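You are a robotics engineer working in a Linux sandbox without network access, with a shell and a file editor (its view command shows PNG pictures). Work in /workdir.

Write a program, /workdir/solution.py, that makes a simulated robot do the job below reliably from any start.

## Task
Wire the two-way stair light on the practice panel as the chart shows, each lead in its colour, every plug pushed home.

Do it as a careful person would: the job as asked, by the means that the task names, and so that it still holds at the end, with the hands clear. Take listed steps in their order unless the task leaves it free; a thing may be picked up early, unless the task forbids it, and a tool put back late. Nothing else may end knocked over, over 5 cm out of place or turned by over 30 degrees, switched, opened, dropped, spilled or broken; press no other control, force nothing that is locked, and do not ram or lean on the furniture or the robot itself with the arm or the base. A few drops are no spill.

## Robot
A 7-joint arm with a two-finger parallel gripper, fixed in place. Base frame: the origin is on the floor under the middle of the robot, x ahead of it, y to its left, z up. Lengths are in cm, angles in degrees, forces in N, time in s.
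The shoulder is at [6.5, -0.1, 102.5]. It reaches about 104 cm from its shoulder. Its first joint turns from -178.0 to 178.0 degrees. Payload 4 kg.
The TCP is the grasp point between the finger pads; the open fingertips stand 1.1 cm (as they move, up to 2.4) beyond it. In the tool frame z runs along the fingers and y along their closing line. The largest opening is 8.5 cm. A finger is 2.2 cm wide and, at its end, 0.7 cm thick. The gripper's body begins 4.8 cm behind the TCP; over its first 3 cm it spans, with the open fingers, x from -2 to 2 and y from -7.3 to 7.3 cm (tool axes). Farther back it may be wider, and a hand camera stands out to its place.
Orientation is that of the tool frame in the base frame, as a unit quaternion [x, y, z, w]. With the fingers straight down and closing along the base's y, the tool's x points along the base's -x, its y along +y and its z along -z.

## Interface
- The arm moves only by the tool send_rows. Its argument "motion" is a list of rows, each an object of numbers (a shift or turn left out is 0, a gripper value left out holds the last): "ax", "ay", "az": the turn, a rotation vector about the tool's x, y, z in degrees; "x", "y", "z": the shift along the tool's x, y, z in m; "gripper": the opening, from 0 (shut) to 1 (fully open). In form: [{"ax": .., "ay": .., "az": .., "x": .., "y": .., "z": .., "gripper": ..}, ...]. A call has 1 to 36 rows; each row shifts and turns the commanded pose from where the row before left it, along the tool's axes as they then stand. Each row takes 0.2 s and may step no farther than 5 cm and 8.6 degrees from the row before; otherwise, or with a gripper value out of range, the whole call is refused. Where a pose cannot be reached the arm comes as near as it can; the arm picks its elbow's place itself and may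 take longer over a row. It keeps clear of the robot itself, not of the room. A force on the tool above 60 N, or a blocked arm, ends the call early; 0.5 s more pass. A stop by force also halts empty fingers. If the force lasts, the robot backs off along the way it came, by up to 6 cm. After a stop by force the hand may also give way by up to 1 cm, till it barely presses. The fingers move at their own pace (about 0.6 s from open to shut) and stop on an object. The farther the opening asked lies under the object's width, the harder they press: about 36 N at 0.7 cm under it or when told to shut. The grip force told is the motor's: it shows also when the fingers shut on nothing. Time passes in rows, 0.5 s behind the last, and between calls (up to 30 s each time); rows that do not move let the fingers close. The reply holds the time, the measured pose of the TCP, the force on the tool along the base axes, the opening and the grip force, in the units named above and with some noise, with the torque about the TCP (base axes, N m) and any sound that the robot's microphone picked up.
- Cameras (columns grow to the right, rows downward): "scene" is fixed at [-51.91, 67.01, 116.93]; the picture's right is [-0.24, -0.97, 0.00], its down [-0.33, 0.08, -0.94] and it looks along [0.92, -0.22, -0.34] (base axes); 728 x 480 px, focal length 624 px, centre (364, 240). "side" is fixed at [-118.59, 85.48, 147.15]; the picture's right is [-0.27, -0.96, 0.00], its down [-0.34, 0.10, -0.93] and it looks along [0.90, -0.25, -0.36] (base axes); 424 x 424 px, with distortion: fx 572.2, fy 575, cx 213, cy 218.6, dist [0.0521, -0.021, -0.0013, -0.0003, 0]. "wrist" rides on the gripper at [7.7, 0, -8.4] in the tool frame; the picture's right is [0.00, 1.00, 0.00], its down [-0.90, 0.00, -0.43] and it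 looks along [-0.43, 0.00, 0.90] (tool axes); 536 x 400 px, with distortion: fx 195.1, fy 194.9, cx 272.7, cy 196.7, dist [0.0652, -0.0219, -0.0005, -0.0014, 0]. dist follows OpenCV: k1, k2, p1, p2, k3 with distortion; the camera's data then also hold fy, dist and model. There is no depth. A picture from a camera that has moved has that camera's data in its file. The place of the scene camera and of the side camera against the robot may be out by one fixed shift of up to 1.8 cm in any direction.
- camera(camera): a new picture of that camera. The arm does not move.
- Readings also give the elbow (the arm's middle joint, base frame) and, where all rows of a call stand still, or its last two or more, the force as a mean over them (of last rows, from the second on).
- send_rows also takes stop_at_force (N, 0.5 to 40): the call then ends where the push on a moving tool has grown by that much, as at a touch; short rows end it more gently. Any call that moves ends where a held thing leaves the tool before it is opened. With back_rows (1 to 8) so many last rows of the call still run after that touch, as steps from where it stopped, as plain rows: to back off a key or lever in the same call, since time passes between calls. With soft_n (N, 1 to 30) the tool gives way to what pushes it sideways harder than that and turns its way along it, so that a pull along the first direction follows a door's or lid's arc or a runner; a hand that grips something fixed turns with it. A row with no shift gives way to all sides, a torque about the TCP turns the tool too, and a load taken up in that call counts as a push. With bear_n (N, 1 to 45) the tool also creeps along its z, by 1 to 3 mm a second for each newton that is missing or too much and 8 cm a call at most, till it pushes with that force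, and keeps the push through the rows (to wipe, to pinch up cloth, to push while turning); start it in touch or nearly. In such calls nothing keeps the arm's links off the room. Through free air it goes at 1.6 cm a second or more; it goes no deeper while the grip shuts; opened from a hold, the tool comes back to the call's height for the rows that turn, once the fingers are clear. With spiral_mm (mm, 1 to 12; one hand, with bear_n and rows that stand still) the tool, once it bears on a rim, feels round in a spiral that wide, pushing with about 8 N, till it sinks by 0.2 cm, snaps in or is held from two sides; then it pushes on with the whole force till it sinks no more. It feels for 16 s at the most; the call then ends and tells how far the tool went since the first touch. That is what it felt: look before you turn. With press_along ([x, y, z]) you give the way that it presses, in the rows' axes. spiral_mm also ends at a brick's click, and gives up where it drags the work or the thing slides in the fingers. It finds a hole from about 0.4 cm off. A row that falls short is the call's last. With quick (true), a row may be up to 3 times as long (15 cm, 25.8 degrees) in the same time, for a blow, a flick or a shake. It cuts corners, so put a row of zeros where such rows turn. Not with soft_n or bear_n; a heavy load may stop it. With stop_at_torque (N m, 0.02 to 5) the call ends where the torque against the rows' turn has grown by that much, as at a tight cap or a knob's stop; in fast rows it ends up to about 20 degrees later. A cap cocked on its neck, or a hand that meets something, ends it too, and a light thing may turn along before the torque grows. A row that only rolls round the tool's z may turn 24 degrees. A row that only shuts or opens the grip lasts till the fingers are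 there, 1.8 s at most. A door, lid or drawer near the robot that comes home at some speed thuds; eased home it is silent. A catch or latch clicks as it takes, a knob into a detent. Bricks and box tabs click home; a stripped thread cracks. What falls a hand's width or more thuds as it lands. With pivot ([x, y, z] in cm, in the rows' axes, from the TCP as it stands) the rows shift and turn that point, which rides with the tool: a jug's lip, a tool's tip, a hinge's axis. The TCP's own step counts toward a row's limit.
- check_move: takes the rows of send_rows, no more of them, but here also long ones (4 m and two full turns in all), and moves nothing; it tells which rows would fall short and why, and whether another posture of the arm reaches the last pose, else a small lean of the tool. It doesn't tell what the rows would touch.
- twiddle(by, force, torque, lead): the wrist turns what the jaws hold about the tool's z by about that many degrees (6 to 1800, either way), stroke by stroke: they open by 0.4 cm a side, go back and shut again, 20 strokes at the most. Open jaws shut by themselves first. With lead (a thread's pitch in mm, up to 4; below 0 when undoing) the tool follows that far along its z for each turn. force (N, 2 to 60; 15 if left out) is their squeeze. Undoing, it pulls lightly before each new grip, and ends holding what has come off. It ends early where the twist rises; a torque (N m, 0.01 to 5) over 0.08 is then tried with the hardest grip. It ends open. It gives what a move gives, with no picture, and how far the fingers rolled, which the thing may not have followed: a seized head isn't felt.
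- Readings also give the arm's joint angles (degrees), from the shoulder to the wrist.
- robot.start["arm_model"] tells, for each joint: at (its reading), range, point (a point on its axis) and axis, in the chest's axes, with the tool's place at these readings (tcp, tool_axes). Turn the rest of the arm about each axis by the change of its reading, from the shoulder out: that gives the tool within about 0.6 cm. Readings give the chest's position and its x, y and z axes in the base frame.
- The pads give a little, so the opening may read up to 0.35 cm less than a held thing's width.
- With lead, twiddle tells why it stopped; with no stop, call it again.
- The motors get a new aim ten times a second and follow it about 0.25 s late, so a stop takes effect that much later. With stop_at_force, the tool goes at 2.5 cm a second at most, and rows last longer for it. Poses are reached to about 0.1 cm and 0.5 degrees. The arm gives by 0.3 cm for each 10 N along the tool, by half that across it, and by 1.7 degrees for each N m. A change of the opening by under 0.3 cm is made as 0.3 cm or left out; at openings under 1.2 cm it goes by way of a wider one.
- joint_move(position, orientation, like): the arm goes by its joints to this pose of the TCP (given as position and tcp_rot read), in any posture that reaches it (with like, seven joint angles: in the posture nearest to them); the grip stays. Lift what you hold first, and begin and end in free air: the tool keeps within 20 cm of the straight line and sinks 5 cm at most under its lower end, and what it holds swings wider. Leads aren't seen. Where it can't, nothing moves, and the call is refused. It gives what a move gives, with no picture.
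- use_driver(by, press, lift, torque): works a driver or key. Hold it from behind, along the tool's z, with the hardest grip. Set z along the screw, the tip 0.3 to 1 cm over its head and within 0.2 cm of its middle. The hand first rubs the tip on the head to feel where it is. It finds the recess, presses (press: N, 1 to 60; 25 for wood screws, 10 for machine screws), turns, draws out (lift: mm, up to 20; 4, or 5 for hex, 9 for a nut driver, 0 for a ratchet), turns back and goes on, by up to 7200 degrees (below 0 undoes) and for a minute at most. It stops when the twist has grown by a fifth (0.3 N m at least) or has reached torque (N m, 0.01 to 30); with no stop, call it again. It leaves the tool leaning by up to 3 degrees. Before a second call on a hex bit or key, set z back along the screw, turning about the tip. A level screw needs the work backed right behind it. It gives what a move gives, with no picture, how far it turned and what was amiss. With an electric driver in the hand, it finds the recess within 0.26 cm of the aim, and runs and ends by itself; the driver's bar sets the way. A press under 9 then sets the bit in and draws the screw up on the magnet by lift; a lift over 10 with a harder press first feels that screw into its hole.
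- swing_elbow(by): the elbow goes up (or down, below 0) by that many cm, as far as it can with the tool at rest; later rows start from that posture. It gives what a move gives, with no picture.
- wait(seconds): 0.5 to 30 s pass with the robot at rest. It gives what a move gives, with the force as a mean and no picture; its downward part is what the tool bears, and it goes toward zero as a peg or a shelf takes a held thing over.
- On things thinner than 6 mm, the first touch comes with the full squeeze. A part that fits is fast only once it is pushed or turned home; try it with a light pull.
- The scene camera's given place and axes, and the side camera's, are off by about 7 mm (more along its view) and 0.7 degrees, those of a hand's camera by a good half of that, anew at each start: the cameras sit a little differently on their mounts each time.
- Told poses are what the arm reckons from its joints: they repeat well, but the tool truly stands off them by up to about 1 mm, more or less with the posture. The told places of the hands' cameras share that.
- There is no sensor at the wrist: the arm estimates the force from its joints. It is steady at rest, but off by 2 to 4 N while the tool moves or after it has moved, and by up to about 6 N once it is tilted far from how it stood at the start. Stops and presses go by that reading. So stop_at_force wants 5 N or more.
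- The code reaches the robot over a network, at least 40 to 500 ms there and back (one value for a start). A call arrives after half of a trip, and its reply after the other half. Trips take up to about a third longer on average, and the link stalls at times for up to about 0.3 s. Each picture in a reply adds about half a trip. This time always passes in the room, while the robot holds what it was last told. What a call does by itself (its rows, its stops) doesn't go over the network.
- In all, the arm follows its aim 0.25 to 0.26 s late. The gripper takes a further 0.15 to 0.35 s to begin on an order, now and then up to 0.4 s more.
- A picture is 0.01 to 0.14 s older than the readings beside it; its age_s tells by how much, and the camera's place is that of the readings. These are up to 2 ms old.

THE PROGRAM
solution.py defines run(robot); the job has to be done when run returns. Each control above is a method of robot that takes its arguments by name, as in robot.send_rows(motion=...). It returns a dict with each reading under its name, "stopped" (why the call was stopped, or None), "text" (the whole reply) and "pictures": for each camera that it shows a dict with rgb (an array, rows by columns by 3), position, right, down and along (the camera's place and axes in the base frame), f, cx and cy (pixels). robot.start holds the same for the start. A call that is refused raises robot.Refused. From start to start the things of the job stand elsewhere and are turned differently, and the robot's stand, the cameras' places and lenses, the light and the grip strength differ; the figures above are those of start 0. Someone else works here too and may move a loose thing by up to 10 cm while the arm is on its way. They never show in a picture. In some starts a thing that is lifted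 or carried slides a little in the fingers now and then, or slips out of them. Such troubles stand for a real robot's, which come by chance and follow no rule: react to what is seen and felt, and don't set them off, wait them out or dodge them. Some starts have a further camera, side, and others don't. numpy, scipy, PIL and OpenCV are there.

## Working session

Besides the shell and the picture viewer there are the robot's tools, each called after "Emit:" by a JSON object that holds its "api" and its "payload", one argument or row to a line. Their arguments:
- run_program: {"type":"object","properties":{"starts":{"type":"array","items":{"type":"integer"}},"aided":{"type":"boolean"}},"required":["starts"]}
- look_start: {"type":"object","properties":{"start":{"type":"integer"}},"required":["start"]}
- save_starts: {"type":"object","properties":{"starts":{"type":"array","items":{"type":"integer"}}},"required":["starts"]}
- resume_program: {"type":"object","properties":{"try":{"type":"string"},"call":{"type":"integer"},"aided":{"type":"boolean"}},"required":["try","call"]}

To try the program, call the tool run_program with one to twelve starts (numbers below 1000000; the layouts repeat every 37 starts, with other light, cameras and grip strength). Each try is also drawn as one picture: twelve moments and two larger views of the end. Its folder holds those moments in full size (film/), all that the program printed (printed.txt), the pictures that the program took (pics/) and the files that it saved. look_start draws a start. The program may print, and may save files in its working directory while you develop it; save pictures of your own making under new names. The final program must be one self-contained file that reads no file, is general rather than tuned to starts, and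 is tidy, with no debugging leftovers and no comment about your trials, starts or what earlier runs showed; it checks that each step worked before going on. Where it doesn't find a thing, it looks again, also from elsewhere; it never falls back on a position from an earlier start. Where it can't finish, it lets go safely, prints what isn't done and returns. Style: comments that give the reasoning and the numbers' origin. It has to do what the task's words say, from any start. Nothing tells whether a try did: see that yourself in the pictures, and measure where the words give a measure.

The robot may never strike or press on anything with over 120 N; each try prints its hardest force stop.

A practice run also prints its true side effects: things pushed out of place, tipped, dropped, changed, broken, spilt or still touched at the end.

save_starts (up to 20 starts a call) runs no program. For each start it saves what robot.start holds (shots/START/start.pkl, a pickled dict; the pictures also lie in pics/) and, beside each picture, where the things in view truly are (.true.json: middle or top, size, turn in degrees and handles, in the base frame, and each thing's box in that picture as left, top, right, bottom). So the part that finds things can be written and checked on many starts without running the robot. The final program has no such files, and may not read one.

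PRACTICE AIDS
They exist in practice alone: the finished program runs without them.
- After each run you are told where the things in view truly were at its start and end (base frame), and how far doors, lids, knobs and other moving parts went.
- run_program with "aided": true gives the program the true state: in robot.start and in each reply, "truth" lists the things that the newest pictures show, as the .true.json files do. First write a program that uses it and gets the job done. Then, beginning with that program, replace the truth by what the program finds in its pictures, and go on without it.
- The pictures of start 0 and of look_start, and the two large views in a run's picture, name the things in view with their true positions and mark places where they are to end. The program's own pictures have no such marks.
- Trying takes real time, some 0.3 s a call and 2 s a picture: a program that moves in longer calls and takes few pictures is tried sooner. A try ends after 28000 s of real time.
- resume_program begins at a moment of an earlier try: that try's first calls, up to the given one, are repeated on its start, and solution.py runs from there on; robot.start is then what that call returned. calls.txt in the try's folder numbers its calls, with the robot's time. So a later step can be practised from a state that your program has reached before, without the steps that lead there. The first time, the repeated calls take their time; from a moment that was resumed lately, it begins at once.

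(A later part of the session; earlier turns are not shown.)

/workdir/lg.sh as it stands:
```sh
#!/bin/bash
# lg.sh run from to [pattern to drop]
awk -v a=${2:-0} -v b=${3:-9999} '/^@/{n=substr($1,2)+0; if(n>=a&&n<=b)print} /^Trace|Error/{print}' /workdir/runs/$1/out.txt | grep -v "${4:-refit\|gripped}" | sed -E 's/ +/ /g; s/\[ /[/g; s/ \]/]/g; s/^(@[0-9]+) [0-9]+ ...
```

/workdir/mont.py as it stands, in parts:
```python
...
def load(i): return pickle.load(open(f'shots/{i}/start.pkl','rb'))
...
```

```bash
cd /workdir/dev/src; cat 50_plan.py
```

```text
# ---------------------------------------------------------------- planning
Grasp = namedtuple("Grasp", "cost plug normal angle depth mirrored skew")
# The waypoints are tool poses with the plug held; a towed plug is held by its cord.
Plan = namedtuple("Plan", "grasp socket waypoints landing towed", defaults=[None, None])
STAND_OFF = 6.5       # from here the hand camera sees the whole plug above the fingers
HELD = 1.3            # the opening on a plug
SHORT, LONG = 24.0, 42.0                                # the cords' lengths
# Room for the cords' arches over the panel, which the empty hand goes round.
ARCHES = np.array([[-21.0, -10.0, TABLE], [19.0, 12.0, 15.0]])


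def cord_length(colour):
    return LONG if colour in ("black", "green") else SHORT


def seated_plug(socket):
    return Plug(SOCKETS[socket][2], PLACE[socket] + FRONT * UP, -UP, 1.0)


def standing_plug(socket):
    """A plug that rests on the socket's catch, 0.45 short of home."""
    return seated_plug(socket)._replace(p=seated_plug(socket).p + 0.45 * UP)


def socket_of(plug):
    """The socket that the plug's pin stands in, if any."""
    gaps = np.linalg.norm(plug.p - GRID - (FRONT + 0.4) * UP, axis=1)
    return list(SOCKETS)[gaps.argmin()] if gaps.min() < 1.3 and plug.axis[2] < -0.9 else None


def landing_spot(socket, landing):
    """Where to set the other plug down: before the socket, but well off the panel's corners."""
    return np.array([np.clip(PLACE[socket][0], -10, 9), landing, 0])


def stacked(poses):
    return Pose(np.array([pose.p for pose in poses]), np.array([pose.R for pose in poses]))


def grasp_pose(grasp):
    """The tool pose that takes a plug, coming from -normal at `angle` to the pin's direction.

    The fingers' far corner reaches `depth` past the plug's axis. The middle of their end sits
    0.25 behind the plug's middle, which keeps them 0.4 over the panel when it is home; 0.75 for
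    a plug in a socket, which may stand higher than it seems. With a skew, the closing fingers
    swing the plug round by so much.
    """
    sine, cosine = np.sin(np.radians(grasp.angle)), np.cos(np.radians(grasp.angle))
    axis = grasp.plug.axis
    normal = unit(grasp.normal - axis * (grasp.normal @ axis))
    middle = grasp.plug.p - (0.75 if socket_of(grasp.plug) else 0.25) * axis
    skew = np.radians(grasp.skew)
    axis = axis * np.cos(skew) + np.cross(normal, axis) * np.sin(skew)
    z = cosine * axis + sine * normal
    x = (cosine * normal - sine * axis) * (-1 if grasp.mirrored else 1)
    end = middle + (grasp.depth - FINGER_HALF * abs(cosine)) * normal
    return Pose(end - FINGER_END * z, np.c_[x, np.cross(z, x), z])


def opening_for(skew):
    """A plug that lies askew between the fingers takes 1 cm more room at 30 degrees."""
    return OPEN + abs(skew) / 30


def in_hand(plug, pose):
    """The plug in the tool frame, once the fingers have centred it."""
    flat = np.array([1.0, 0.0, 1.0])
    return plug._replace(p=(plug.p - pose.p) @ pose.R * flat, axis=unit(plug.axis @ pose.R * flat))


def tip_of(plug):
    return plug.p + TIP * plug.axis


def holding(held, tip, R):
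    """The tool pose, turned as R, that has the held plug's tip at `tip`."""
    return Pose(tip - R @ tip_of(held), R)


def backed_off(pose, distance=STAND_OFF):
    return Pose(pose.p - distance * pose.R[:, 2], pose.R)


def hand_corners(poses, opening=OPEN):
    corners = box_corners(hand_boxes(opening))
    return poses.p[:, None, None] + np.einsum("nij,bkj->nbki", poses.R, corners)


def surroundings_distance(chart, points):
    """Distance from the chart and the wall, less what their places may be off by."""
    return np.minimum(chart_distance(chart, points) - 1.5, WALL - 4 - points[..., 0])


def box_gaps(poses, boxes, points):
    """Signed distances (box, pose, point) of points from boxes that ride on the tool."""
    local = np.einsum("nji,nkj->nki", poses.R, points - poses.p[:, None]).astype(np.float32)
    return np.array([box_distance(local, *box.astype(np.float32)) for box in boxes])


def gaps_from(plug, points):
    """Distances of points from a plug's axis, from its pin to the cord's first stretch."""
    line = along_plug(plug, np.arange(-4.5, 3, 0.5))
    return np.linalg.norm(points[:, None] - line, axis=-1).min(1)


class Room:
    """What the hand must not touch, and the cords and loose plugs that it had better not."""

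    def __init__(self, chart, seated, clutter):
        self.chart, self.clutter = chart, clutter         # clutter: x, y, z, weight, colour
        (x0, y0, _), (x1, y1, _) = PANEL
        rim = [(x, y, 0, 0) for x in np.linspace(x0, x1, 62) for y in (y0, y1)]
        rim += [(x, y, 0, 0) for x in (x0, x1) for y in np.linspace(y0, y1, 34)]
        rim += [(*chart.p + chart.R @ [side * CHART_SIZE[0] / 2, up, 0], 1.0)
                for side in (-1, 1) for up in np.linspace(0, CHART_SIZE[1], 16)]
        plugs = [(*PLACE[socket] + z * UP, radius) for socket in seated
                 for z, radius in ((0.7, 0.95), (1.6, 0.95), (2.5, 0.95), (3.6, 0.6))]
        self.things = np.concatenate([FITTINGS + [0, 0, 0, 0.5], np.reshape(plugs, (-1, 4))])
        self.spheres = np.concatenate([rim, self.things])

    def clearance(self, poses, opening):
        """Room left round the hand; the fingertips may go near, its bulk has to stay off."""
        boxes = hand_boxes(opening)
        spare = np.interp(-boxes[:, 1, 2], [-2.4, -1.4, 3.3, 24], [0, 0.1, 0.4, 1.5])
        corners = hand_corners(poses, opening)
        gaps = np.minimum(solid_distance(corners), surroundings_distance(self.chart, corners))
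        others = (box_gaps(poses, boxes, self.spheres[:, :3]) - self.spheres[:, 3]).min(2).T
        return (np.minimum(gaps.min(2), others) - spare).min(1)

    def plug_clearance(self, poses, held):
        """Room left round the plug in the fingers."""
        line = along_plug(held, [-2, -0.5, 1, 2.2])
        points = poses.p[:, None] + np.einsum("nij,kj->nki", poses.R, line)
        gaps = np.minimum(sphere_distance(points, self.things), solid_distance(points))
        return gaps.min(1) - BODY_R

    def entanglement(self, plug):
        """A cost for other leads that touch a plug: they may be pinched and dragged off with it."""
        others = self.clutter[self.clutter[:, 4] != COLOURS.index(plug.colour)]
        return min(5 * others[gaps_from(plug, others[:, :3]) < 1.3, 3].sum(), 4)

    def crowding(self, poses, opening, sweep, plug):
        """How much cord the hand meets on its last `sweep` cm; between the fingers it is worst."""
        clutter = self.clutter
        clutter = clutter[np.linalg.norm(clutter[:, None, :3] - poses.p[::8], axis=-1).min(1) < 16]
        clutter = clutter[gaps_from(plug, clutter[:, :3]) > 1.15]
        reach = opening / 2 + 0.7
        jaws = [(-FINGER_HALF, -reach, -3), (FINGER_HALF, reach, FINGER_END)]
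        boxes = np.concatenate([[jaws], hand_boxes(opening)[2:-1]])
        boxes[:, 0, 2] -= sweep
        touch = np.clip(0.6 - box_gaps(poses, boxes, clutter[:, :3]) / 0.8, 0, 1)
        return np.maximum(3 * touch[0], touch.max(0)) @ clutter[:, 3]


class Planner:
    """Chooses how to take a plug and the way to carry it."""

    def __init__(self, arm, room, mishaps):
        self.arm, self.room, self.mishaps = arm, room, mishaps

    def strain(self, poses):
        """A cost for poses near the joints' ends, and for those where something went wrong."""
        margin = self.arm.margin(*poses)
        cost = np.where(margin > 3, np.maximum(14 - margin, 0) / 6, np.inf)
        for mishap in self.mishaps:
            turned = np.linalg.norm(poses.R - mishap.R, axis=(1, 2))       # 0.5 is 20 degrees
            cost += 3 * np.exp(-(turned / 0.5) ** 2 - np.sum((poses.p - mishap.p) ** 2, 1) / 4)
        return cost

    def grasps(self, plug, angles, mirrored=(False,), skew=0):
        """The ways to take a plug, best first, each as deep as there is room for."""
        below = unit(-UP + plug.axis * plug.axis[2] + [0, 1e-4, 0])
        normals = [Rotation.from_rotvec(plug.axis * a, degrees=True).apply(below)
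                   for a in np.arange(-180, 180, 12)]
        grasps = [Grasp(0, plug, normal, angle, 0.55, mirror, skew)
                  for normal in normals for angle in angles for mirror in mirrored]
        poses = stacked([grasp_pose(grasp) for grasp in grasps])
        cost = np.maximum(self.strain(poses), self.strain(
            Pose(poses.p - STAND_OFF * poses.R[:, :, 2], poses.R)))
        cost += self.room.entanglement(plug)
        cost[poses.R[:, 2, 2] > -0.1] = np.inf
        best = {}
        # A deeper hold resists turning better, but needs some room for errors of sight.
        for depth, room, penalty in ((0.5, 0.05, 0.9), (0.8, 0.25, 0.3), (1.1, 0.3, 0.0)):
            alive = np.nonzero(np.isfinite(cost))[0]
            if not len(alive):
                break
            poses = stacked([grasp_pose(grasps[i]._replace(depth=depth)) for i in alive])
            clearance = self.room.clearance(poses, opening_for(skew))
            crowding = self.room.crowding(poses, opening_for(skew), STAND_OFF, plug)
            for i, gap, crowd in zip(alive, clearance, crowding):
                total = cost[i] + penalty + crowd + 2 * max(0.3 - gap, 0)
                if gap < room:
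                    cost[i] = np.inf
                elif i not in best or total < best[i].cost:
                    best[i] = grasps[i]._replace(cost=total, depth=depth)
        return sorted(best.values(), key=lambda grasp: grasp.cost)

    def insertions(self, socket, grasp, headings):
        """What it costs to push a plug so held into the socket with each of these headings."""
        held = in_hand(grasp.plug, grasp_pose(grasp))
        tip = tip_of(seated_plug(socket))
        poses = stacked([holding(held, tip, orient([h, 0, grasp.angle])) for h in headings])
        cost = np.maximum(self.strain(poses), self.strain(Pose(poses.p + 4 * UP, poses.R)))
        cost += self.room.crowding(poses, OPEN, STAND_OFF, grasp.plug) / 3
        room = self.room.clearance(poses, OPEN)
        behind = self.room.clearance(Pose(poses.p - 3 * poses.R[:, :, 2], poses.R), OPEN)
        cost += 10 * np.maximum(0.33 - room, 0)
        return np.where(np.minimum(room, behind) > 0.15, cost, np.inf)

    def carry_cost(self, grasp, waypoints, anchor):
        """The cost of a way from the grasp on; anchor is the lead's other end, if that is fixed."""
        start = grasp_pose(grasp)
        held = in_hand(grasp.plug, start)
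        route = self.arm.route(waypoints, tip_of(held), 2.5, start)
        poses = stacked(route)
        strain = self.strain(poses).max()
        if np.isinf(strain) or self.room.clearance(poses, HELD).min() < 0.05:
            return np.inf
        if self.room.plug_clearance(poses, held)[1:-2].min(initial=1) < 0.1:
            return np.inf
        if anchor is not None:
            # The cord needs some 4 cm to turn out of the two sleeves.
            sleeves = poses.p + poses.R @ along_plug(held, SLEEVE)
            spans = np.linalg.norm(sleeves - along_plug(anchor, SLEEVE), axis=1)
            if spans.max() > max(cord_length(anchor.colour) - 4, spans[0] + 0.5):
                return np.inf
        crowding = self.room.crowding(poses, HELD, 0, grasp.plug).mean()
        return strain + 0.02 * len(route) + crowding / 2

    def lifted(self, grasp):
        pose = grasp_pose(grasp)
        if socket_of(grasp.plug):
            return Pose(pose.p + 3.0 * UP, pose.R)
        return Pose(pose.p + 2.5 * UP - 1.0 * unit(pose.R[:, 2] * [1, 1, 0.5]), pose.R)

    def ways_to_socket(self, grasp, socket, heading, landing):
        """Ways to the socket through a gate before it. With a landing (its y), the lead's other
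        plug is lifted clear of the other leads and set down there, in front of the panel."""
        lifted = self.lifted(grasp)
        held = in_hand(grasp.plug, grasp_pose(grasp))
        tip, place = lifted.p + lifted.R @ tip_of(held), PLACE[socket]
        final = orient([heading, 0, grasp.angle])
        hover = [holding(held, place + z * UP, final) for z in (2.0, 0.7)]
        upright = orient([angles_of(lifted.R)[0], 0, 0])
        if socket_of(grasp.plug) == socket and landing is None:
            yield [lifted, *hover]

        def at(point, z, R):
            return holding(held, np.r_[point[:2], z], R)

        for lean in (grasp.angle, grasp.angle - 25, 10):
            R = orient([heading, 0, lean])
            if landing is not None:
                # The cord arches over, so the other plug hangs 7.5 ahead of the hand: 14 below
                # an upright plug's tip, 24 below a level one's.
                spot = landing_spot(socket, landing)
                gate = spot - 7.5 * level(heading)
                touch = TABLE + 14 + 10 * np.sin(np.radians(grasp.angle - lean))
                halfway = at((spot + place) / 2 - 2 * level(heading), 5,
                             orient([heading, 0, (lean + 2 * grasp.angle) / 3]))
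                for first in (lifted.R, upright):
                    yield [lifted, at(tip, touch + 6.5, first), at(gate, touch + 3.5, R),
                           at(gate, touch - 3, R), halfway, *hover]
                continue
            for before, z in itertools.product((3.0, 8.0), (2.0, 6.0)):
                gate = at(place - before * level(heading), z, R)
                up = at(tip, max(z, tip[2]), lifted.R)
                yield [lifted, up, gate, *hover]
                if abs(tip[0] - place[0]) > 12:
                    # A far way may go round the front of the panel, past the finished leads.
                    front = at([(tip[0] + place[0]) / 2, -11.0], z + 2, orient([90, 0, 10]))
                    yield [lifted, up, front, gate, *hover]

    def folding(self, plug, socket, headings, landing):
        """A cost for headings that would fold a short lead's cord under its first plug.

        The cord keeps curving to the side that it lay on. It swings clear of the socket if the
        hand heads straight there from the landing spot, or is turned to that same side.
        """
        swing = wrap(headings - heading_of(PLACE[socket] - landing_spot(socket, landing)))
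        cord = self.room.clutter[self.room.clutter[:, 4] == COLOURS.index(plug.colour)]
        behind, left = np.array([-plug.axis, np.cross(plug.axis, UP)]) @ (cord[:, :3] - plug.p).T
        curl = cord[:, 3] @ (left * (abs(behind - 5.5) < 8.5) * (abs(left) < 7) * (cord[:, 2] < -2))
        against = abs(swing) if socket_of(plug) else -np.sign(curl) * swing
        return np.maximum(against - 15, 0) / 6

    def plans(self, plugs, sockets, anchor, landing, skew=0):
        """Plans to put one of the plugs into one of the sockets, best first."""
        headings, options = np.arange(-20, 201, 10), []
        for plug in plugs:
            grasps = self.grasps(plug, range(48, 81, 8), skew=skew)[:60 if socket_of(plug) else 24]
            for socket, (angle, group) in itertools.product(sockets, [
                    (a, [g for g in grasps if g.angle == a]) for a in {g.angle for g in grasps}]):
                put = self.insertions(socket, max(group, key=lambda g: g.depth), headings)
                put += abs(headings - 90) / 70 + abs(angle - 64) / 20
                put += np.linalg.norm(PLACE[socket] - plug.p) / 15
                if landing is not None:
                    put += self.folding(plug, socket, headings, landing)
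                    # From an outer socket the cord may pull the other plug round the corner.
                    put += 3 * (abs(PLACE[socket][0]) > 10)
                for grasp in group:
                    twist = wrap(headings - angles_of(grasp_pose(grasp).R)[0])
                    # A plug that is put in anew is turned, or its cord would fall as before.
                    costs = abs(twist - 70) / 15 if socket_of(plug) else abs(twist) / 90
                    costs += grasp.cost + put + 4 * max(0.85 - plug.quality, 0)
                    options += [(costs[i], grasp, socket, headings[i])
                                for i in np.argsort(costs)[:4] if np.isfinite(costs[i])]
        options.sort(key=lambda option: option[0])
        for first in range(0, min(len(options), 48), 4):
            batch = []
            for cost, grasp, socket, heading in options[first:first + 4]:
                ways = list(self.ways_to_socket(grasp, socket, heading, landing))
                costs = [cost + self.carry_cost(grasp, way, anchor) for way in ways]
                best = np.argmin(costs)
                if np.isfinite(costs[best]):
                    priced = grasp._replace(cost=costs[best])
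                    batch.append(Plan(priced, socket, ways[best], landing))
            yield from sorted(batch, key=lambda plan: plan.grasp.cost)

    def way_out(self, plan):
        """A route up to the socket from a place to leave a plug that will not go in, or None.

        Put back near the bench's edge, a lead swings its other plug over it and follows. So that
        plug stays where it has landed, and this one is left 9 cm beside it.
        """
        if plan.landing is None or plan.grasp.plug.p[1] > BENCH_FRONT + 13:
            return None
        held, hover = in_hand(plan.grasp.plug, grasp_pose(plan.grasp)), plan.waypoints[-2]
        x, options = landing_spot(plan.socket, plan.landing)[0], []
        for side, lean in itertools.product((-9, 9), (plan.grasp.angle, 20)):
            R = orient([angles_of(hover.R)[0], 0, lean])
            over, down = (holding(held, np.r_[x + side, -11.5, z], R) for z in (3, TABLE + 0.5))
            cost = (self.carry_cost(plan.grasp, plan.waypoints[:-1] + [over, down], None)
                    + self.room.crowding(stacked([down]), OPEN, STAND_OFF, plan.grasp.plug)[0])
            options.append((cost, [down] + self.arm.route([over, hover], start=down)))
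        cost, route = min(options, key=lambda option: option[0])
        return route if np.isfinite(cost) else None

    def free_places(self, plug, anchor, tilt, slack):
        """Places and headings on the table from which a plug is easy to take, with their costs.

        A tethered cord is left with `slack`, for its bends.
        """
        grid = np.mgrid[-38:39:2.0, -17:8:2.0, -180:180:15].reshape(3, -1).T
        headings = grid[:, 2:]
        axes = orient(headings * [1, 0, 0] + [0, 0, 90 - tilt])[:, :, 2]
        places = np.c_[grid[:, :2], np.full(len(grid), TABLE + max(LYING, 0.1 - TIP * axes[0, 2]))]
        line = places[:, None] + axes[:, None] * np.array([-7, -4.5, -2, 0, 2.5])[:, None]
        way = np.linalg.norm(places - plug.p, axis=1)
        good = np.all(box_distance(line, *PANEL) > ([0, 0.6, 2.5, 4, 5] if tilt else 3), 1)
        good &= (line[:, :, 1].min(1) > BENCH_FRONT + 2.5) & (way > 2.5)
        if anchor is not None:
            span = np.linalg.norm(line[:, 1] - along_plug(anchor, SLEEVE), axis=1)
            good &= span < cord_length(plug.colour) - slack
        places, headings, line = places[good], headings[good], line[good]
        turning = abs(wrap(headings[:, 0] - heading_of(plug.axis))) * np.linalg.norm(plug.axis[:2])
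        cost = way[good] / 12 + turning / 70
        # The cord may turn the plug a little when it is let go, and it lands a little off.
        for off in (-20, 20):
            R = orient(headings * [1, 0, 0] + [180 + off, 0, tilt - 24])
            cost += self.strain(Pose(places + 2 * unit(places - self.arm.shoulder) + 3 * UP, R))
        clutter = self.room.clutter
        clutter = clutter[np.linalg.norm(clutter[:, :3] - plug.p, axis=1) > 2.5]
        for k, weight in enumerate((0.05, 0.15, 0.6, 0.8, 0.3)):
            near = cKDTree(line[:, k]).sparse_distance_matrix(
                cKDTree(clutter[:, :3]), 2.8, output_type="coo_matrix")
            np.add.at(cost, near.row, weight * clutter[near.col, 3] * (2.8 - near.data))
        best = np.argsort(cost)[:1000]
        return places[best], turn("Z", headings[best]), cost[best]

    def set_downs(self, grasp, pose, free, towed=None):
        """The best plans to end at free places; pose holds the plug at the origin, along x."""
        places, spins, costs = free
        ends = Pose(places + spins @ pose.p, spins @ pose.R)
        costs = costs + self.strain(ends) + grasp.cost + abs(grasp.angle - 90) / 40
        return [Plan(grasp._replace(cost=costs[i]), None, [Pose(ends.p[i], ends.R[i])],
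                     towed=towed)
                for i in np.argsort(costs)[:20] if np.isfinite(costs[i])]

    def completed(self, plans, anchor):
        """Those of the plans, best first, that have a way from the grasp to their end."""
        for plan in sorted(plans, key=lambda plan: plan.grasp.cost)[:200]:
            lifted, down = self.lifted(plan.grasp), plan.waypoints[-1]
            if self.room.clearance(stacked([down]), OPEN)[0] < 0.1:
                continue
            for rise in (4.0, 9.0):
                over = Pose(down.p + rise * UP, down.R)
                up = Pose(np.r_[lifted.p[:2], max(lifted.p[2], over.p[2])], lifted.R)
                if np.isfinite(self.carry_cost(plan.grasp, [lifted, up, over, down], anchor)):
                    yield plan._replace(waypoints=[lifted, up, over, down])
                    break

    def moves(self, plugs, anchor):
        """Plans, best first, to take a plug any way at all and lay it down more handily."""
        plans = []
        for plug in plugs:
            # On a short, tethered cord a plug does not lie flat: the cord holds its rear up.
            tilt = 30 if anchor is not None and cord_length(plug.colour) == SHORT else 0
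            free = self.free_places(plug, anchor, tilt, 8)
            laid = plug._replace(p=0.25 * UP, axis=orient([0, 0, 90 - tilt])[:, 2])
            # Far out the hand has to lean outward, whichever way the plug lies: hence the skews.
            for skew in (0, -20, 20, -35, 35):
                for grasp in self.grasps(plug, range(60, 136, 15), (False, True), skew)[:6]:
                    grasp = grasp._replace(cost=grasp.cost + abs(skew) / 6, depth=0.5)
                    pose = grasp_pose(grasp._replace(plug=laid, normal=-UP, skew=0))
                    plans += self.set_downs(grasp, pose, free)
        yield from self.completed(plans, anchor)

    def tows(self, plugs, anchor, sights, cord):
        """Plans, best first, to take a plug by its cord and draw it to a free place."""
        plans = []
        for plug in plugs:
            free = self.free_places(plug, anchor, 0, 5.5)
            unturn = turn("Z", -heading_of(plug.axis))
            for handle in handles(sights, plug, cord):
                for grasp in self.grasps(handle, (60, 90, 120), (False, True))[:4]:
                    # The nearer the plug, the better it follows.
                    grasp = grasp._replace(cost=grasp.cost + np.linalg.norm(handle.p - plug.p) / 2)
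                    p, R = grasp_pose(grasp)
                    pose = Pose(unturn @ (p - plug.p) + 0.8 * UP, unturn @ R)
                    plans += self.set_downs(grasp, pose, free, plug)
        yield from self.completed(plans, anchor)
```

```bash
cd /workdir; ls runs/027_start175 | head -30; W=170 bash lg.sh 027_start175 0 9999 'refit\|gripped\|pushed\|lowered\|held\|spiral\|levered' | head -70
```

```text
calls.txt
film.png
look040.pkl
look060.pkl
look097.pkl
look1007.pkl
look1028.pkl
look1041.pkl
look1053.pkl
look1067.pkl
look1080.pkl
look1103.pkl
look116.pkl
look149.pkl
look162.pkl
look185.pkl
look222.pkl
look262.pkl
look279.pkl
look304.pkl
look341.pkl
look377.pkl
look392.pkl
look422.pkl
look434.pkl
look467.pkl
look485.pkl
look515.pkl
look558.pkl
look593.pkl
@40 all [r[37.4 4.6 -3.4][0.45 -0.89 0] q0.85 | r[34.1 3.8 -3.1][-0.06 -0.99 -0.15] q0.96 | r[-41.4 3.6 -3.3][0.44 -0.9 0.01] q0.91 | r[-44.9 1.8 -3.3][0.46 -0.89 0.01] q
@60 found [fuse IN | supply L] [-32.81 -5.68 -3.34] [r[-44.9 1.7 -3.3][0.45 -0.89 0] q0.91 | r[-41.3 3.5 -3.3][0.45 -0.89 0] q0.90 | r[-36.7 -4.7 -3.3][-0.25 -0.97 0] q0.
@60 plan c5.8 r[-32.8 -5.7 -3.3][-0.25 -0.97 0] q0.86 a64 d0.5 m0 pick[75 0 -26] -> fuse IN [-6.7 2.2 4.8] [110 0 64] n7
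@97 found [supply L] [-5.92 -7 -1] [r[-10.9 -9.2 -2][0.28 -0.68 -0.67] q0.98]
@97 gaps [75]
@116 found [supply L] [-7.4 -4.8 1.2] [r[-10.9 -9.1 -2][0.29 -0.67 -0.68] q0.97]
@116 gaps [2.05]
@116 plan c2.9 r[-10.9 -9.1 -2][0.29 -0.67 -0.68] q0.97 a64 d1.1 m0 pick[96 -17 19] -> supply L [-14.3 2.8 4.8] [110 0 64] n5
@149 inspected 2
@149 height fuse IN [0.1 -0.05 -0.05]
@149 height supply L [-0.1 0.05 0]
@162 found [switch B C | lamp L] [34.1 3.81 -3.09] [r[37.5 4.4 -3.3][0.31 -0.95 0] q0.91 | r[34.2 3.7 -3.3][-0.06 -1 -0] q0.90]
@162 plan c19.0 r[34.2 3.7 -3.3][-0.06 -1 -0] q0.90 a135 d0.5 m0 pick[86 0 45] -> None [22 -12.4 -1.1] [90 0 45] n4
@185 found [switch B C | lamp L] [22 -11.08 -3.07] [r[32.7 -2.3 -3.3][0.92 -0.38 0] q0.98 | r[21.3 -10.9 -3.3][0.1 -0.99 -0] q0.87]
@185 plan c11.7 r[21.3 -10.9 -3.3][0.1 -0.99 -0] q0.87 a64 d0.5 m0 pick[96 0 -26] -> switch B C [7.4 2.1 4.8] [90 0 64] n7
@222 found [lamp L] [5.92 -7 -1] [r[10.4 -9.2 -2][-0.32 -0.67 -0.67] q0.99]
@222 gaps [13.63]
@222 plan c3.2 r[10.4 -9.2 -2][-0.32 -0.67 -0.67] q0.99 a64 d1.1 m0 pick[81 17 19] -> lamp L [14.5 2.7 4.8] [80 0 64] n5
@262 inspected 4
@262 height switch B C [-0.05 -0.05 0.05]
@262 height lamp L [0 0.05 0.05 0.05 0.05]
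@279 found [switch A C | fuse OUT] [-41.32 3.51 -3.33] [r[-44.9 1.7 -3.3][0.45 -0.89 0] q0.90 | r[-41.3 3.5 -3.3][0.45 -0.89 0] q0.90]
@279 plan c4.9 r[-41.3 3.5 -3.3][0.45 -0.89 0] q0.90 a120 d0.5 m0 pick[117 0 30] -> None [-37.5 -1.8 -1] [120 0 30] n4
@304 found [switch A C | fuse OUT] [-38.03 -1.04 -3.09] [r[-45.5 -3.7 -3.3][0.12 -0.99 0] q0.91 | r[-37.9 -1 -3.3][0.49 -0.87 0] q0.89]
@304 plan c5.7 r[-37.9 -1 -3.3][0.49 -0.87 0] q0.89 a72 d0.5 m0 pick[119 0 -18] -> fuse OUT [-6.3 -1.8 4.5] [120 0 72] n7
@341 found [switch A C] [-5.92 -7 -1] [r[-11.3 -9 -2][0.37 -0.62 -0.69] q0.99]
@341 gaps [3.08]
@341 plan c2.6 r[-11.3 -9 -2][0.37 -0.62 -0.69] q0.99 a56 d1.1 m0 pick[94 -25 16] -> switch A C [0 2.7 5.1] [90 0 56] n5
@377 inspected 6
@377 height switch A C [0 -0.1 -0.05 -0.05]
@377 height fuse OUT [-0.1 -0.1 0.05 0.05]
@392 found [switch A 1 | switch B 1] [-0.8 -14.06 -3.34] [y[-11 -13.9 -3.3][0.98 -0.22 0] q0.85 | y[-0.8 -14 -3.3][-0.98 0.19 0] q0.86 | y[-1.6 -17.9 -3.3][-0.98 0.19 0] 
@392 plan c7.0 y[-11 -13.9 -3.3][0.98 -0.22 0] q0.85 a64 d0.5 m0 pick[168 0 -26] -> switch A 1 [1.1 -1.9 4.8] [120 0 64] n7
@422 found [switch B 1] [0 -7 -1] [y[-4.6 -9.1 -2][0.28 -0.67 -0.69] q0.95 | y[-0.9 -13.9 -3.3][-0.97 0.24 0] q0.88 | y[-1.6 -18 -3.3][-0.98 0.19 0] q0.89]
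@422 gaps [75]
@434 found [switch B 1] [0 -9 1.2] [y[-4.7 -9.1 -2][0.27 -0.66 -0.7] q0.95 | y[-0.9 -13.9 -3.3][-0.97 0.24 0] q0.86 | y[-1.7 -18 -3.3][-0.98 0.19 0] q0.88]
@434 gaps [0]
@434 plan c3.6 y[-4.7 -9.1 -2][0.27 -0.66 -0.7] q0.95 a64 d0.8 m0 pick[104 -9 19] -> switch B 1 [7.4 -1.8 4.8] [90 0 64] n5
@467 inspected 8
@467 height switch A 1 [-0.1 -0.05 0]
@467 height switch B 1 [-0.1 -0.05 -0.05 0.05]
@485 found [switch A 2 | switch B 2] [-0.83 -14.04 -3.33] [y[-0.8 -13.9 -3.3][-0.97 0.24 0] q0.86 | y[-1.6 -18 -3.3][-0.98 0.2 0] q0.89]
@485 plan c9.7 y[-0.8 -13.9 -3.3][-0.97 0.24 0] q0.86 a64 d0.5 m0 pick[-14 0 -26] -> switch A 2 [-1.9 -5.3 4.8] [30 0 64] n7
@515 found [switch B 2] [0 -7 -1] [y[5 -10.6 -2][-0.33 -0.64 -0.69] q0.92]
@515 gaps [0.23]
@515 plan c2.3 y[5 -10.6 -2][-0.33 -0.64 -0.69] q0.92 a64 d1.1 m0 pick[89 25 24] -> switch B 2 [7.7 -5.7 4.8] [100 0 64] n5
@558 inspected 10
@558 height switch A 2 [0 0 -0.05]
@576 height switch B 2 [0.1 0.15 0.05 -0.05]
@593 found [supply N | lamp N] [-20.96 5.16 -3.38] [b[-26.6 -0.3 -3.3][-0.45 -0.89 0] q0.85 | b[-30.1 1.4 -3.3][-0.45 -0.89 0] q0.85]
@593 plan c4.4 b[-30.1 1.4 -3.3][-0.45 -0.89 0] q0.85 a64 d0.5 m0 pick[63 0 -26] -> supply N [-16.2 -1.6 4.8] [50 0 64] n5
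@625 found [lamp N] [-30.13 1.42 -3.33] [b[-24.9 -1.5 -3.3][-0.56 -0.83 0] q0.83 | b[-19.2 12.4 -2.7][0.56 0.82 0.13] q0.61]
@625 gaps [57]
@625 plan c2.3 b[-24.9 -1.5 -3.3][-0.56 -0.83 0] q0.83 a90 d0.5 m0 pick[56 0 -0] -> None [-27.9 -0.8 -1.2] [60 0 0] n4
@649 found [lamp N] [-28 -0.92 -3.18] [b[-27.7 -1 -3.3][-0.65 -0.76 -0] q0.83]
@649 gaps [57]
@649 plan c6.1 b[-27.7 -1 -3.3][-0.65 -0.76 -0] q0.83 a64 d0.5 m0 pick[50 0 -26] -> lamp N [14.8 -2.1 4.8] [90 0 64] n6
@655 trouble the plug has been moved False
@671 found [lamp N] [-25.04 2.21 0] [b[-27.8 -1.1 -3.3][-0.65 -0.76 -0] q0.87 | b[-19.6 11.7 -0][0.29 0.04 0.96] q0.64]
@671 gaps [57]
@671 plan c8.4 b[-27.8 -1.1 -3.3][-0.65 -0.76 -0] q0.87 a72 d0.5 m0 pick[50 0 -18] -> lamp N [14.8 -2.1 4.5] [90 0 72] n6
@710 found [lamp E | supply E] [26.6 -7.81 -3.33] []
@725 found [lamp E | supply E] [-34 -2 -4] []
@739 found [lamp E | supply E] [0 -12 -4] []
@756 found [lamp E | supply E] [32 -2 -4] []
@775 found [lamp E | supply E] [26.6 -7.81 -3.33] []
@787 found [lamp E | supply E] [-34 -2 -4] []
@806 found [lamp E | supply E] [0 -12 -4] []
@819 found [lamp E | supply E] [32 -2 -4] []
@819 trouble no green plug is to be seen False
```

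View /workdir/runs/027_start175/film.png

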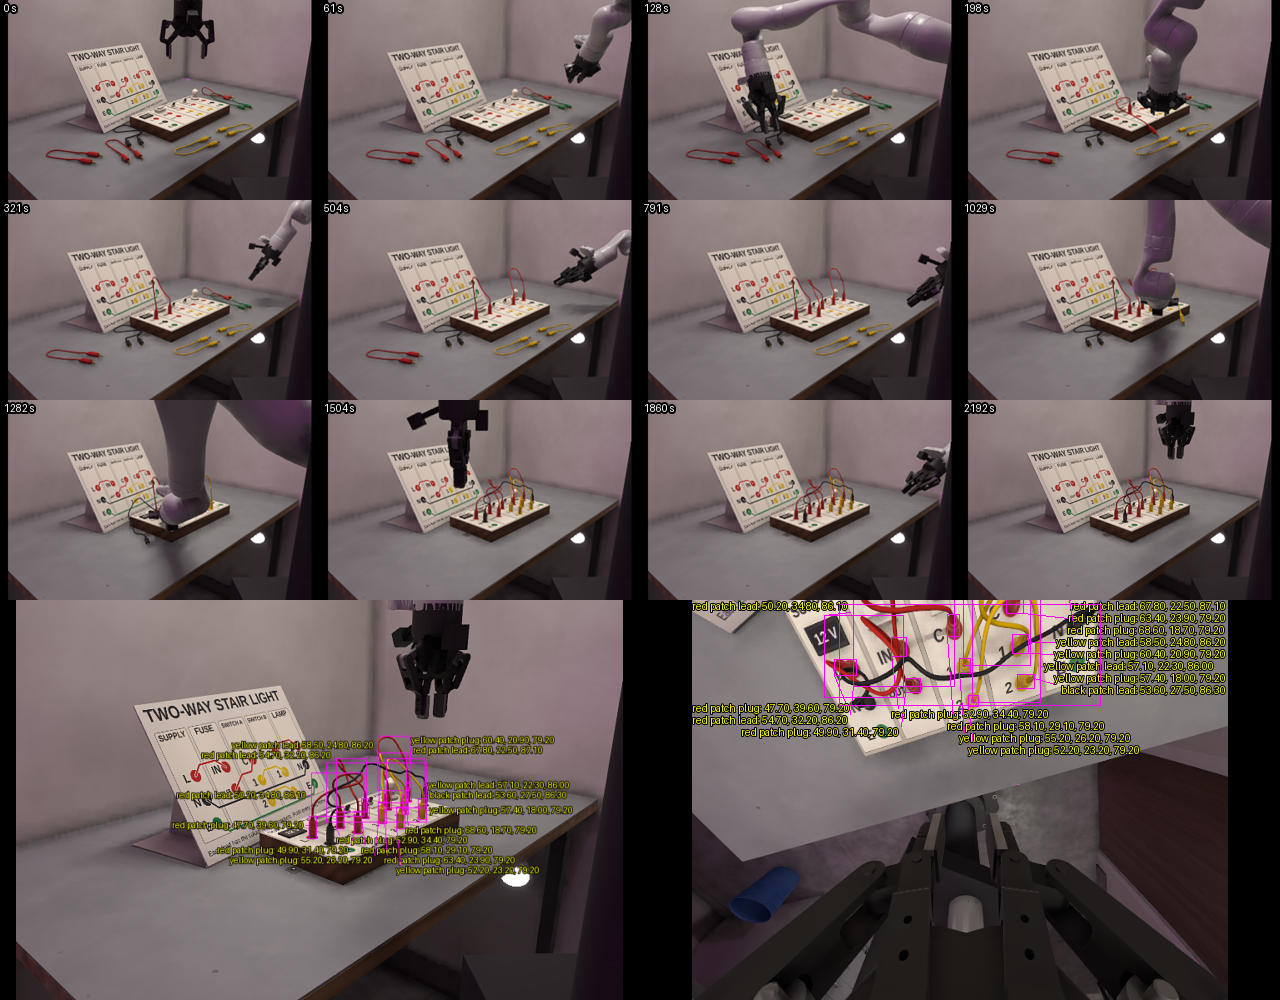

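```bash
cd /workdir/dev; cat mp.py; cat off.py | head -50; python mp.py /workdir/v/a.png 027_start175:162,185,222 2>&1 | tail -3; grep -n "" ../runs/027_start175/calls.txt | sed -n 186,212p | cut -c1-150
```

```text
import cv2,numpy as np,glob,sys,os
# mp.py out run:n,n,n ...
ims=[]
for a in sys.argv[2:]:
    r,ns=a.split(':')
    for n in ns.split(','):
        im=cv2.imread(f'/workdir/runs/{r}/pics/{int(n):03d}_wrist.png'); h,w=im.shape[:2]
        im=cv2.resize(im[10:235,w//2-150:w//2+150],None,fx=1.4,fy=1.4,interpolation=cv2.INTER_CUBIC)
        cv2.putText(im,f'{r[4:]} {n}',(4,16),0,0.5,(255,255,255),1); ims.append(im)
while len(ims)%4: ims.append(0*ims[0])
cv2.imwrite(sys.argv[1],np.vstack([np.hstack(ims[i:i+4]) for i in range(0,len(ims),4)]))
# offline helpers
import glob, pickle, json, sys, time
for f in sorted(glob.glob('/workdir/dev/src/*.py')): exec(compile(open(f).read(),f,'exec'))
np.set_printoptions(precision=2, suppress=True, linewidth=200)
def mkview(d):
    v=View.__new__(View); v.__dict__.update(d); v.told=Pose(*v.told); return v
def survey(s):
    vs,mount,o,h=pickle.load(open(f'/workdir/runs/008_start{s}/views.pkl','rb'))
    return [mkview(d).place(mount,o,turn('Z',h)) for d in vs],o,h
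def truth(s,o,h):
    out={}
    for f in glob.glob(f'/workdir/shots/{s}/pics/*.true.json'):
        d=json.load(open(f)); d=d if isinstance(d,list) else d.get('things',d)
        for t in d:
            if 'plug' in t['name']: out[tuple(t['centre'])]=(t['name'].split()[0],(np.array(t['centre'])-o)@turn('Z',h),level(t['yaw']-90-h))
    return list(out.values())
def records(d):
    f=open(f'/workdir/runs/{d}/rec.pkl','rb'); out=[]
    while True:
        try: out.append(pickle.load(f))
        except EOFError: return out
def loadlook(d,n):
    L=pickle.load(open(f'/workdir/runs/{d}/look{n:03d}.pkl','rb'))
    class Rb: pass
    rb=Rb(); rb.start=dict(L['reading'],arm_model=L.get('arm_model') or pickle.load(open('/workdir/shots/0/start.pkl','rb'))['arm_model']); job=Job(rb); job.arm.set_frame(L['origin'],heading_of(L['axes'][:,0])); job.chart=Pose(*L['chart']); job.seated=list(L['seated']); job.clutter=L['clutter']; job.errors=L['errors'] if 'errors' in L else np.r_[L['mount'],np.zeros(5)]; job.arm.offsets=job.errors[6:]
    job.loose={c:[Plug(*p) for p in l] for c,l in L['loose'].items()}
    vs=[]
    for d in L['views']:
        v=Sight.__new__(Sight); v.__dict__.update(d); v.rgb=cv2.imdecode(d['rgb'],1); v.told=Pose(*v.told); vs.append(v.analyse(job.chart))
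    return job,vs,L
def frame(s):
    st=pickle.load(open(f'/workdir/shots/{s}/start.pkl','rb')); m=match_panel(View(st['pictures']['wrist'])); o=m.origin.copy(); o[2]=78; return o,turn('Z',round(m.heading/45)*45),st
    im=cv2.imread(f'/workdir/runs/{r}/pics/{int(n):03d}_wrist.png'); h,w=im.shape[:2]
                                                                         ^^^^^^^^
AttributeError: 'NoneType' object has no attribute 'shape'
186:186 362.4 s check_move
187:187 365.7 s send_rows
188:188 365.9 s check_move
189:189 366.0 s camera
190:190 367.3 s send_rows
191:191 368.7 s send_rows
192:192 369.9 s send_rows
193:193 378.4 s send_rows
194:194 379.9 s send_rows
195:195 382.7 s send_rows
196:196 384.7 s send_rows
197:197 386.1 s send_rows
198:198 387.5 s send_rows
199:199 388.7 s send_rows
200:200 389.7 s send_rows
201:201 391.8 s send_rows
202:202 393.4 s send_rows
203:203 394.9 s send_rows
204:204 395.1 s check_move
205:205 398.5 s send_rows
206:206 398.6 s camera
207:207 400.7 s swing_elbow
208:208 400.8 s check_move
209:209 400.9 s check_move
210:210 401.1 s check_move
211:211 402.1 s send_rows
212:212 403.1 s send_rows
```

```bash
cd /workdir/dev; cat > lk.py <<'E'
# lk.py out run:n:i,i ...  pictures of a look
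import sys,pickle,cv2,numpy as np
ims=[]
for a in sys.argv[2:]:
    r,n,idx=a.split(':')
    L=pickle.load(open(f'/workdir/runs/{r}/look{int(n):03d}.pkl','rb'))
    for i in idx.split(','):
        if int(i)>=len(L['views']): continue
        im=cv2.imdecode(L['views'][int(i)]['rgb'],1)[:,:,::-1].copy(); h,w=im.shape[:2]
        im=cv2.resize(im[10:235,w//2-150:w//2+150],None,fx=1.3,fy=1.3,interpolation=cv2.INTER_CUBIC)
        cv2.putText(im,f'{r[4:]} {n}.{i}',(4,16),0,0.5,(255,255,255),1); ims.append(im)
while len(ims)%3: ims.append(0*ims[0])
cv2.imwrite(sys.argv[1],np.vstack([np.hstack(ims[i:i+3]) for i in range(0,len(ims),3)]))
E
python lk.py /workdir/v/a.png 027_start175:162:0,1 027_start175:185:0,1,2 027_start175:222:0
```

```text
(no output)
```

View /workdir/v/a.png

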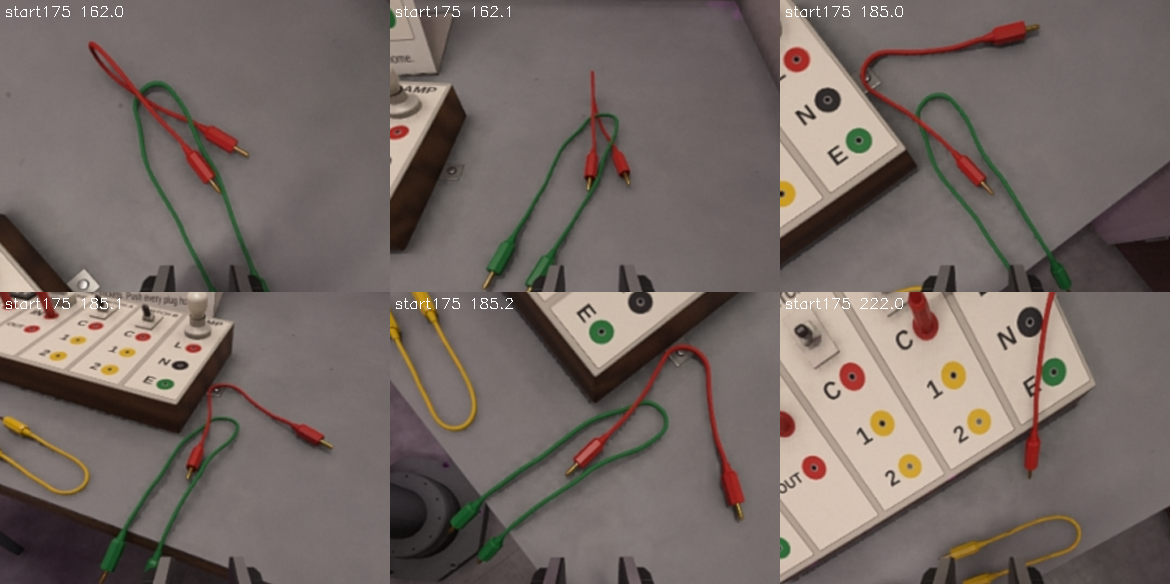

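```bash
cd /workdir; W=175 bash lg.sh 027_start71 770 9999 'refit\|gripped\|lowered\|held\|spiral\|levered\|gaps' | head -75
```

```text
@776 found [switch B 2] [0 -7 -1] [y[3.2 -9.4 -2.1][-0.44 -0.65 -0.63] q0.95]
@776 plan c11.4 y[3.2 -9.4 -2.1][-0.44 -0.65 -0.63] q0.95 a64 d0.5 m0 pick[63 9 13] -> switch B 2 [8.1 -6.2 4.8] [110 0 64] n5
@787 pushed [0.15 -2.69 13.2] 1.06 
@788 pushed [0.21 -1.2 19.3] 1.09 
@789 pushed [-0.14 0.85 22] 1.30 
@790 pushed [-0.36 1.48 28.2] 1.50 
@791 pushed [0 -1.41 36.3] 1.68 
@792 pushed [-0.07 -0.5 42.8] 1.71 
@793 pushed [0.57 -1.55 46] 1.76 
@794 pushed [-0.77 -2.34 46.7] 1.77 
@795 pushed [0.7 4.81 14.5] 1.75 
@796 pushed [1.13 2.12 5] 1.75 
@800 trouble something is caught under the plug False
@813 found [switch B 2] [3.4 -9.89 0] [y[3.4 -9.1 -2][-0.43 -0.61 -0.66] q0.95]
@813 plan c8.4 y[3.4 -9.1 -2][-0.43 -0.61 -0.66] q0.95 a48 d0.5 m0 pick[71 18 2] -> switch B 2 [6.4 -5.9 5.4] [60 0 48] n5
@824 pushed [-0.21 0.78 8.8] 0.97 
@825 pushed [1.62 1.21 18.2] 1.12 
@826 pushed [1.41 1.13 21.3] 1.27 
@827 pushed [-0.28 0.28 27.3] 1.65 heard: snap
@828 pushed [-0.14 0.42 27] 1.65 heard: snap
@829 pushed [0.49 2.48 3.3] 1.64 heard: snap
@848 inspected 10
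@848 height switch A 2 [0.05 0 -0.05]
@848 height switch B 2 [0.1 -0.05 -0.15]
@869 found [supply N | lamp N] [-29.98 -13.29 -3.35] [b[-30 -13.3 -3.3][0.42 -0.91 0] q0.76 | b[-26.4 -11.7 -3.3][0.42 -0.91 0] q0.73]
@869 plan c4.7 b[-26.4 -11.7 -3.3][0.42 -0.91 0] q0.73 a64 d0.5 m0 pick[115 0 -26] -> supply N [-14.8 -2.1 4.8] [90 0 64] n5
@882 pushed [0.28 -0.14 9.2] 0.99 
@883 pushed [-0.57 0.28 11.4] 1.45 heard: snap
@884 pushed [0.85 -2.4 25] 1.54 heard: snap
@885 pushed [-0.78 -0.64 31.6] 1.54 heard: snap
@886 pushed [-1.28 3.25 7.1] 1.55 heard: snap
@887 pushed [-0.43 3.53 4.1] 1.53 heard: snap
@907 found [lamp N] [-26.39 -11.65 -3.34] [b[-30.1 -12.9 -3.3][-0.28 -0.96 0] q0.78]
@907 plan c5.9 b[-30.1 -12.9 -3.3][-0.28 -0.96 0] q0.78 a64 d0.5 m0 pick[74 0 -26] -> lamp N [14.8 -2.1 4.8] [90 0 64] n5
@917 pushed [-1.35 1.2 7.5] 1.05 
@918 pushed [-0.85 0.71 11.1] 1.54 heard: snap
@919 pushed [-0.99 1.55 24.6] 1.57 heard: snap
@920 pushed [0.78 -0.63 6.3] 1.58 heard: snap
@938 found [lamp E | supply E] [25.6 -14.37 -3.32] [g[9.7 -9.8 -0.4][0.48 -0.78 -0.39] q0.80 | g[7.7 -8.2 -1.1][-0.87 0.17 -0.46] q0.68]
@952 found [lamp E | supply E] [9.73 -9.79 -0.43] [g[9.7 -9.7 -1][0.26 -0.88 -0.39] q0.70 | g[9.1 -9.8 -0.1][0.49 -0.87 -0.04] q0.72]
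@952 plan c11.3 g[9.1 -9.8 -0.1][0.49 -0.87 -0.04] q0.72 a64 d0.5 m0 pick[119 -24 -23] -> lamp E [15.2 -6.3 4.8] [100 0 64] n5
@967 pushed [-0.35 -0.07 15.9] 0.61 
@968 pushed [-0.56 -0.71 19.3] 0.60 
@969 pushed [-1.27 -0.29 28.4] 0.59 
@970 pushed [0.43 -1.13 31.7] 0.59 
@971 pushed [-0.56 -0.43 39.7] 0.58 
@972 pushed [-1.06 1.91 41.3] 0.71 
@973 pushed [-1 2.68 27] 2.00 
@974 pushed [-0.22 1.77 2.8] 2.02 
@976 trouble the plug did not snap home False
@989 found [lamp E | supply E] [15.51 -6.5 0] [g[9.5 -10 -2.2][0.13 -0.77 -0.63] q0.87 | g[15.2 -5.8 1.8][0.42 -0.43 -0.8] q0.57]
@989 plan c6.0 g[14.8 -4.2 1.6][0 0 -1] q1.00 a48 d1.1 m0 pick[90 0 48] -> lamp E [16.1 -4.7 5.9] [160 0 48] n3
@1002 pushed [0.29 -1.7 6.9] 1.31 
@1003 pushed [4.81 -0.84 2.8] 2.17 
@1004 pushed [-0.56 -3.96 24.2] 2.21 
@1005 pushed [-1.27 -0.99 28.5] 2.24 
@1006 pushed [-3.33 1.9 34] 2.49 
@1007 pushed [-4.88 2.04 38.9] 2.71 
@1008 pushed [2.11 4.67 9.1] 2.73 
@1009 pushed [1.34 0.21 4.8] 2.74 
@1013 trouble something is caught under the plug False
@1026 found [lamp E | supply E] [14.84 -5.6 0] [g[9.5 -10 -2.2][0.13 -0.76 -0.63] q0.87]
@1026 plan c4.7 g[9.5 -10 -2.2][0.13 -0.76 -0.63] q0.87 a64 d1.1 m0 pick[100 0 13] -> supply E [-15.1 -5.7 4.8] [80 0 64] n5
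@1037 pushed [-0.98 -3.4 11.9] 1.22 
@1038 pushed [1.06 0.92 12.7] 1.64 heard: snap
@1039 pushed [1.42 -4.1 27.3] 1.63 heard: snap
@1040 pushed [-0.86 4.1 2.7] 1.63 heard: snap
@1059 found [lamp E] [9.51 -10 -2.16] [g[-1.7 -8.2 -1.3][0.07 -0.32 -0.94] q0.76 | g[2.4 1.5 6.6][0.92 0.31 0.23] q0.60]
@1059 plan c5.9 g[-1.7 -8.2 -1.3][0.07 -0.32 -0.94] q0.76 a48 d0.5 m0 pick[91 -4 29] -> lamp E [13.8 -5.9 5.4] [60 0 48] n5
@1073 pushed [2.27 -1.55 13.5] 0.73 
@1074 pushed [1.28 -1.41 18.7] 0.75 
@1075 pushed [1.27 0.43 22.8] 0.83 
@1076 pushed [1.13 2.27 27.6] 0.91 
@1077 pushed [4.86 9.7 24.8] 1.47 
@1078 pushed [1.55 2.41 34.2] 2.11 
```

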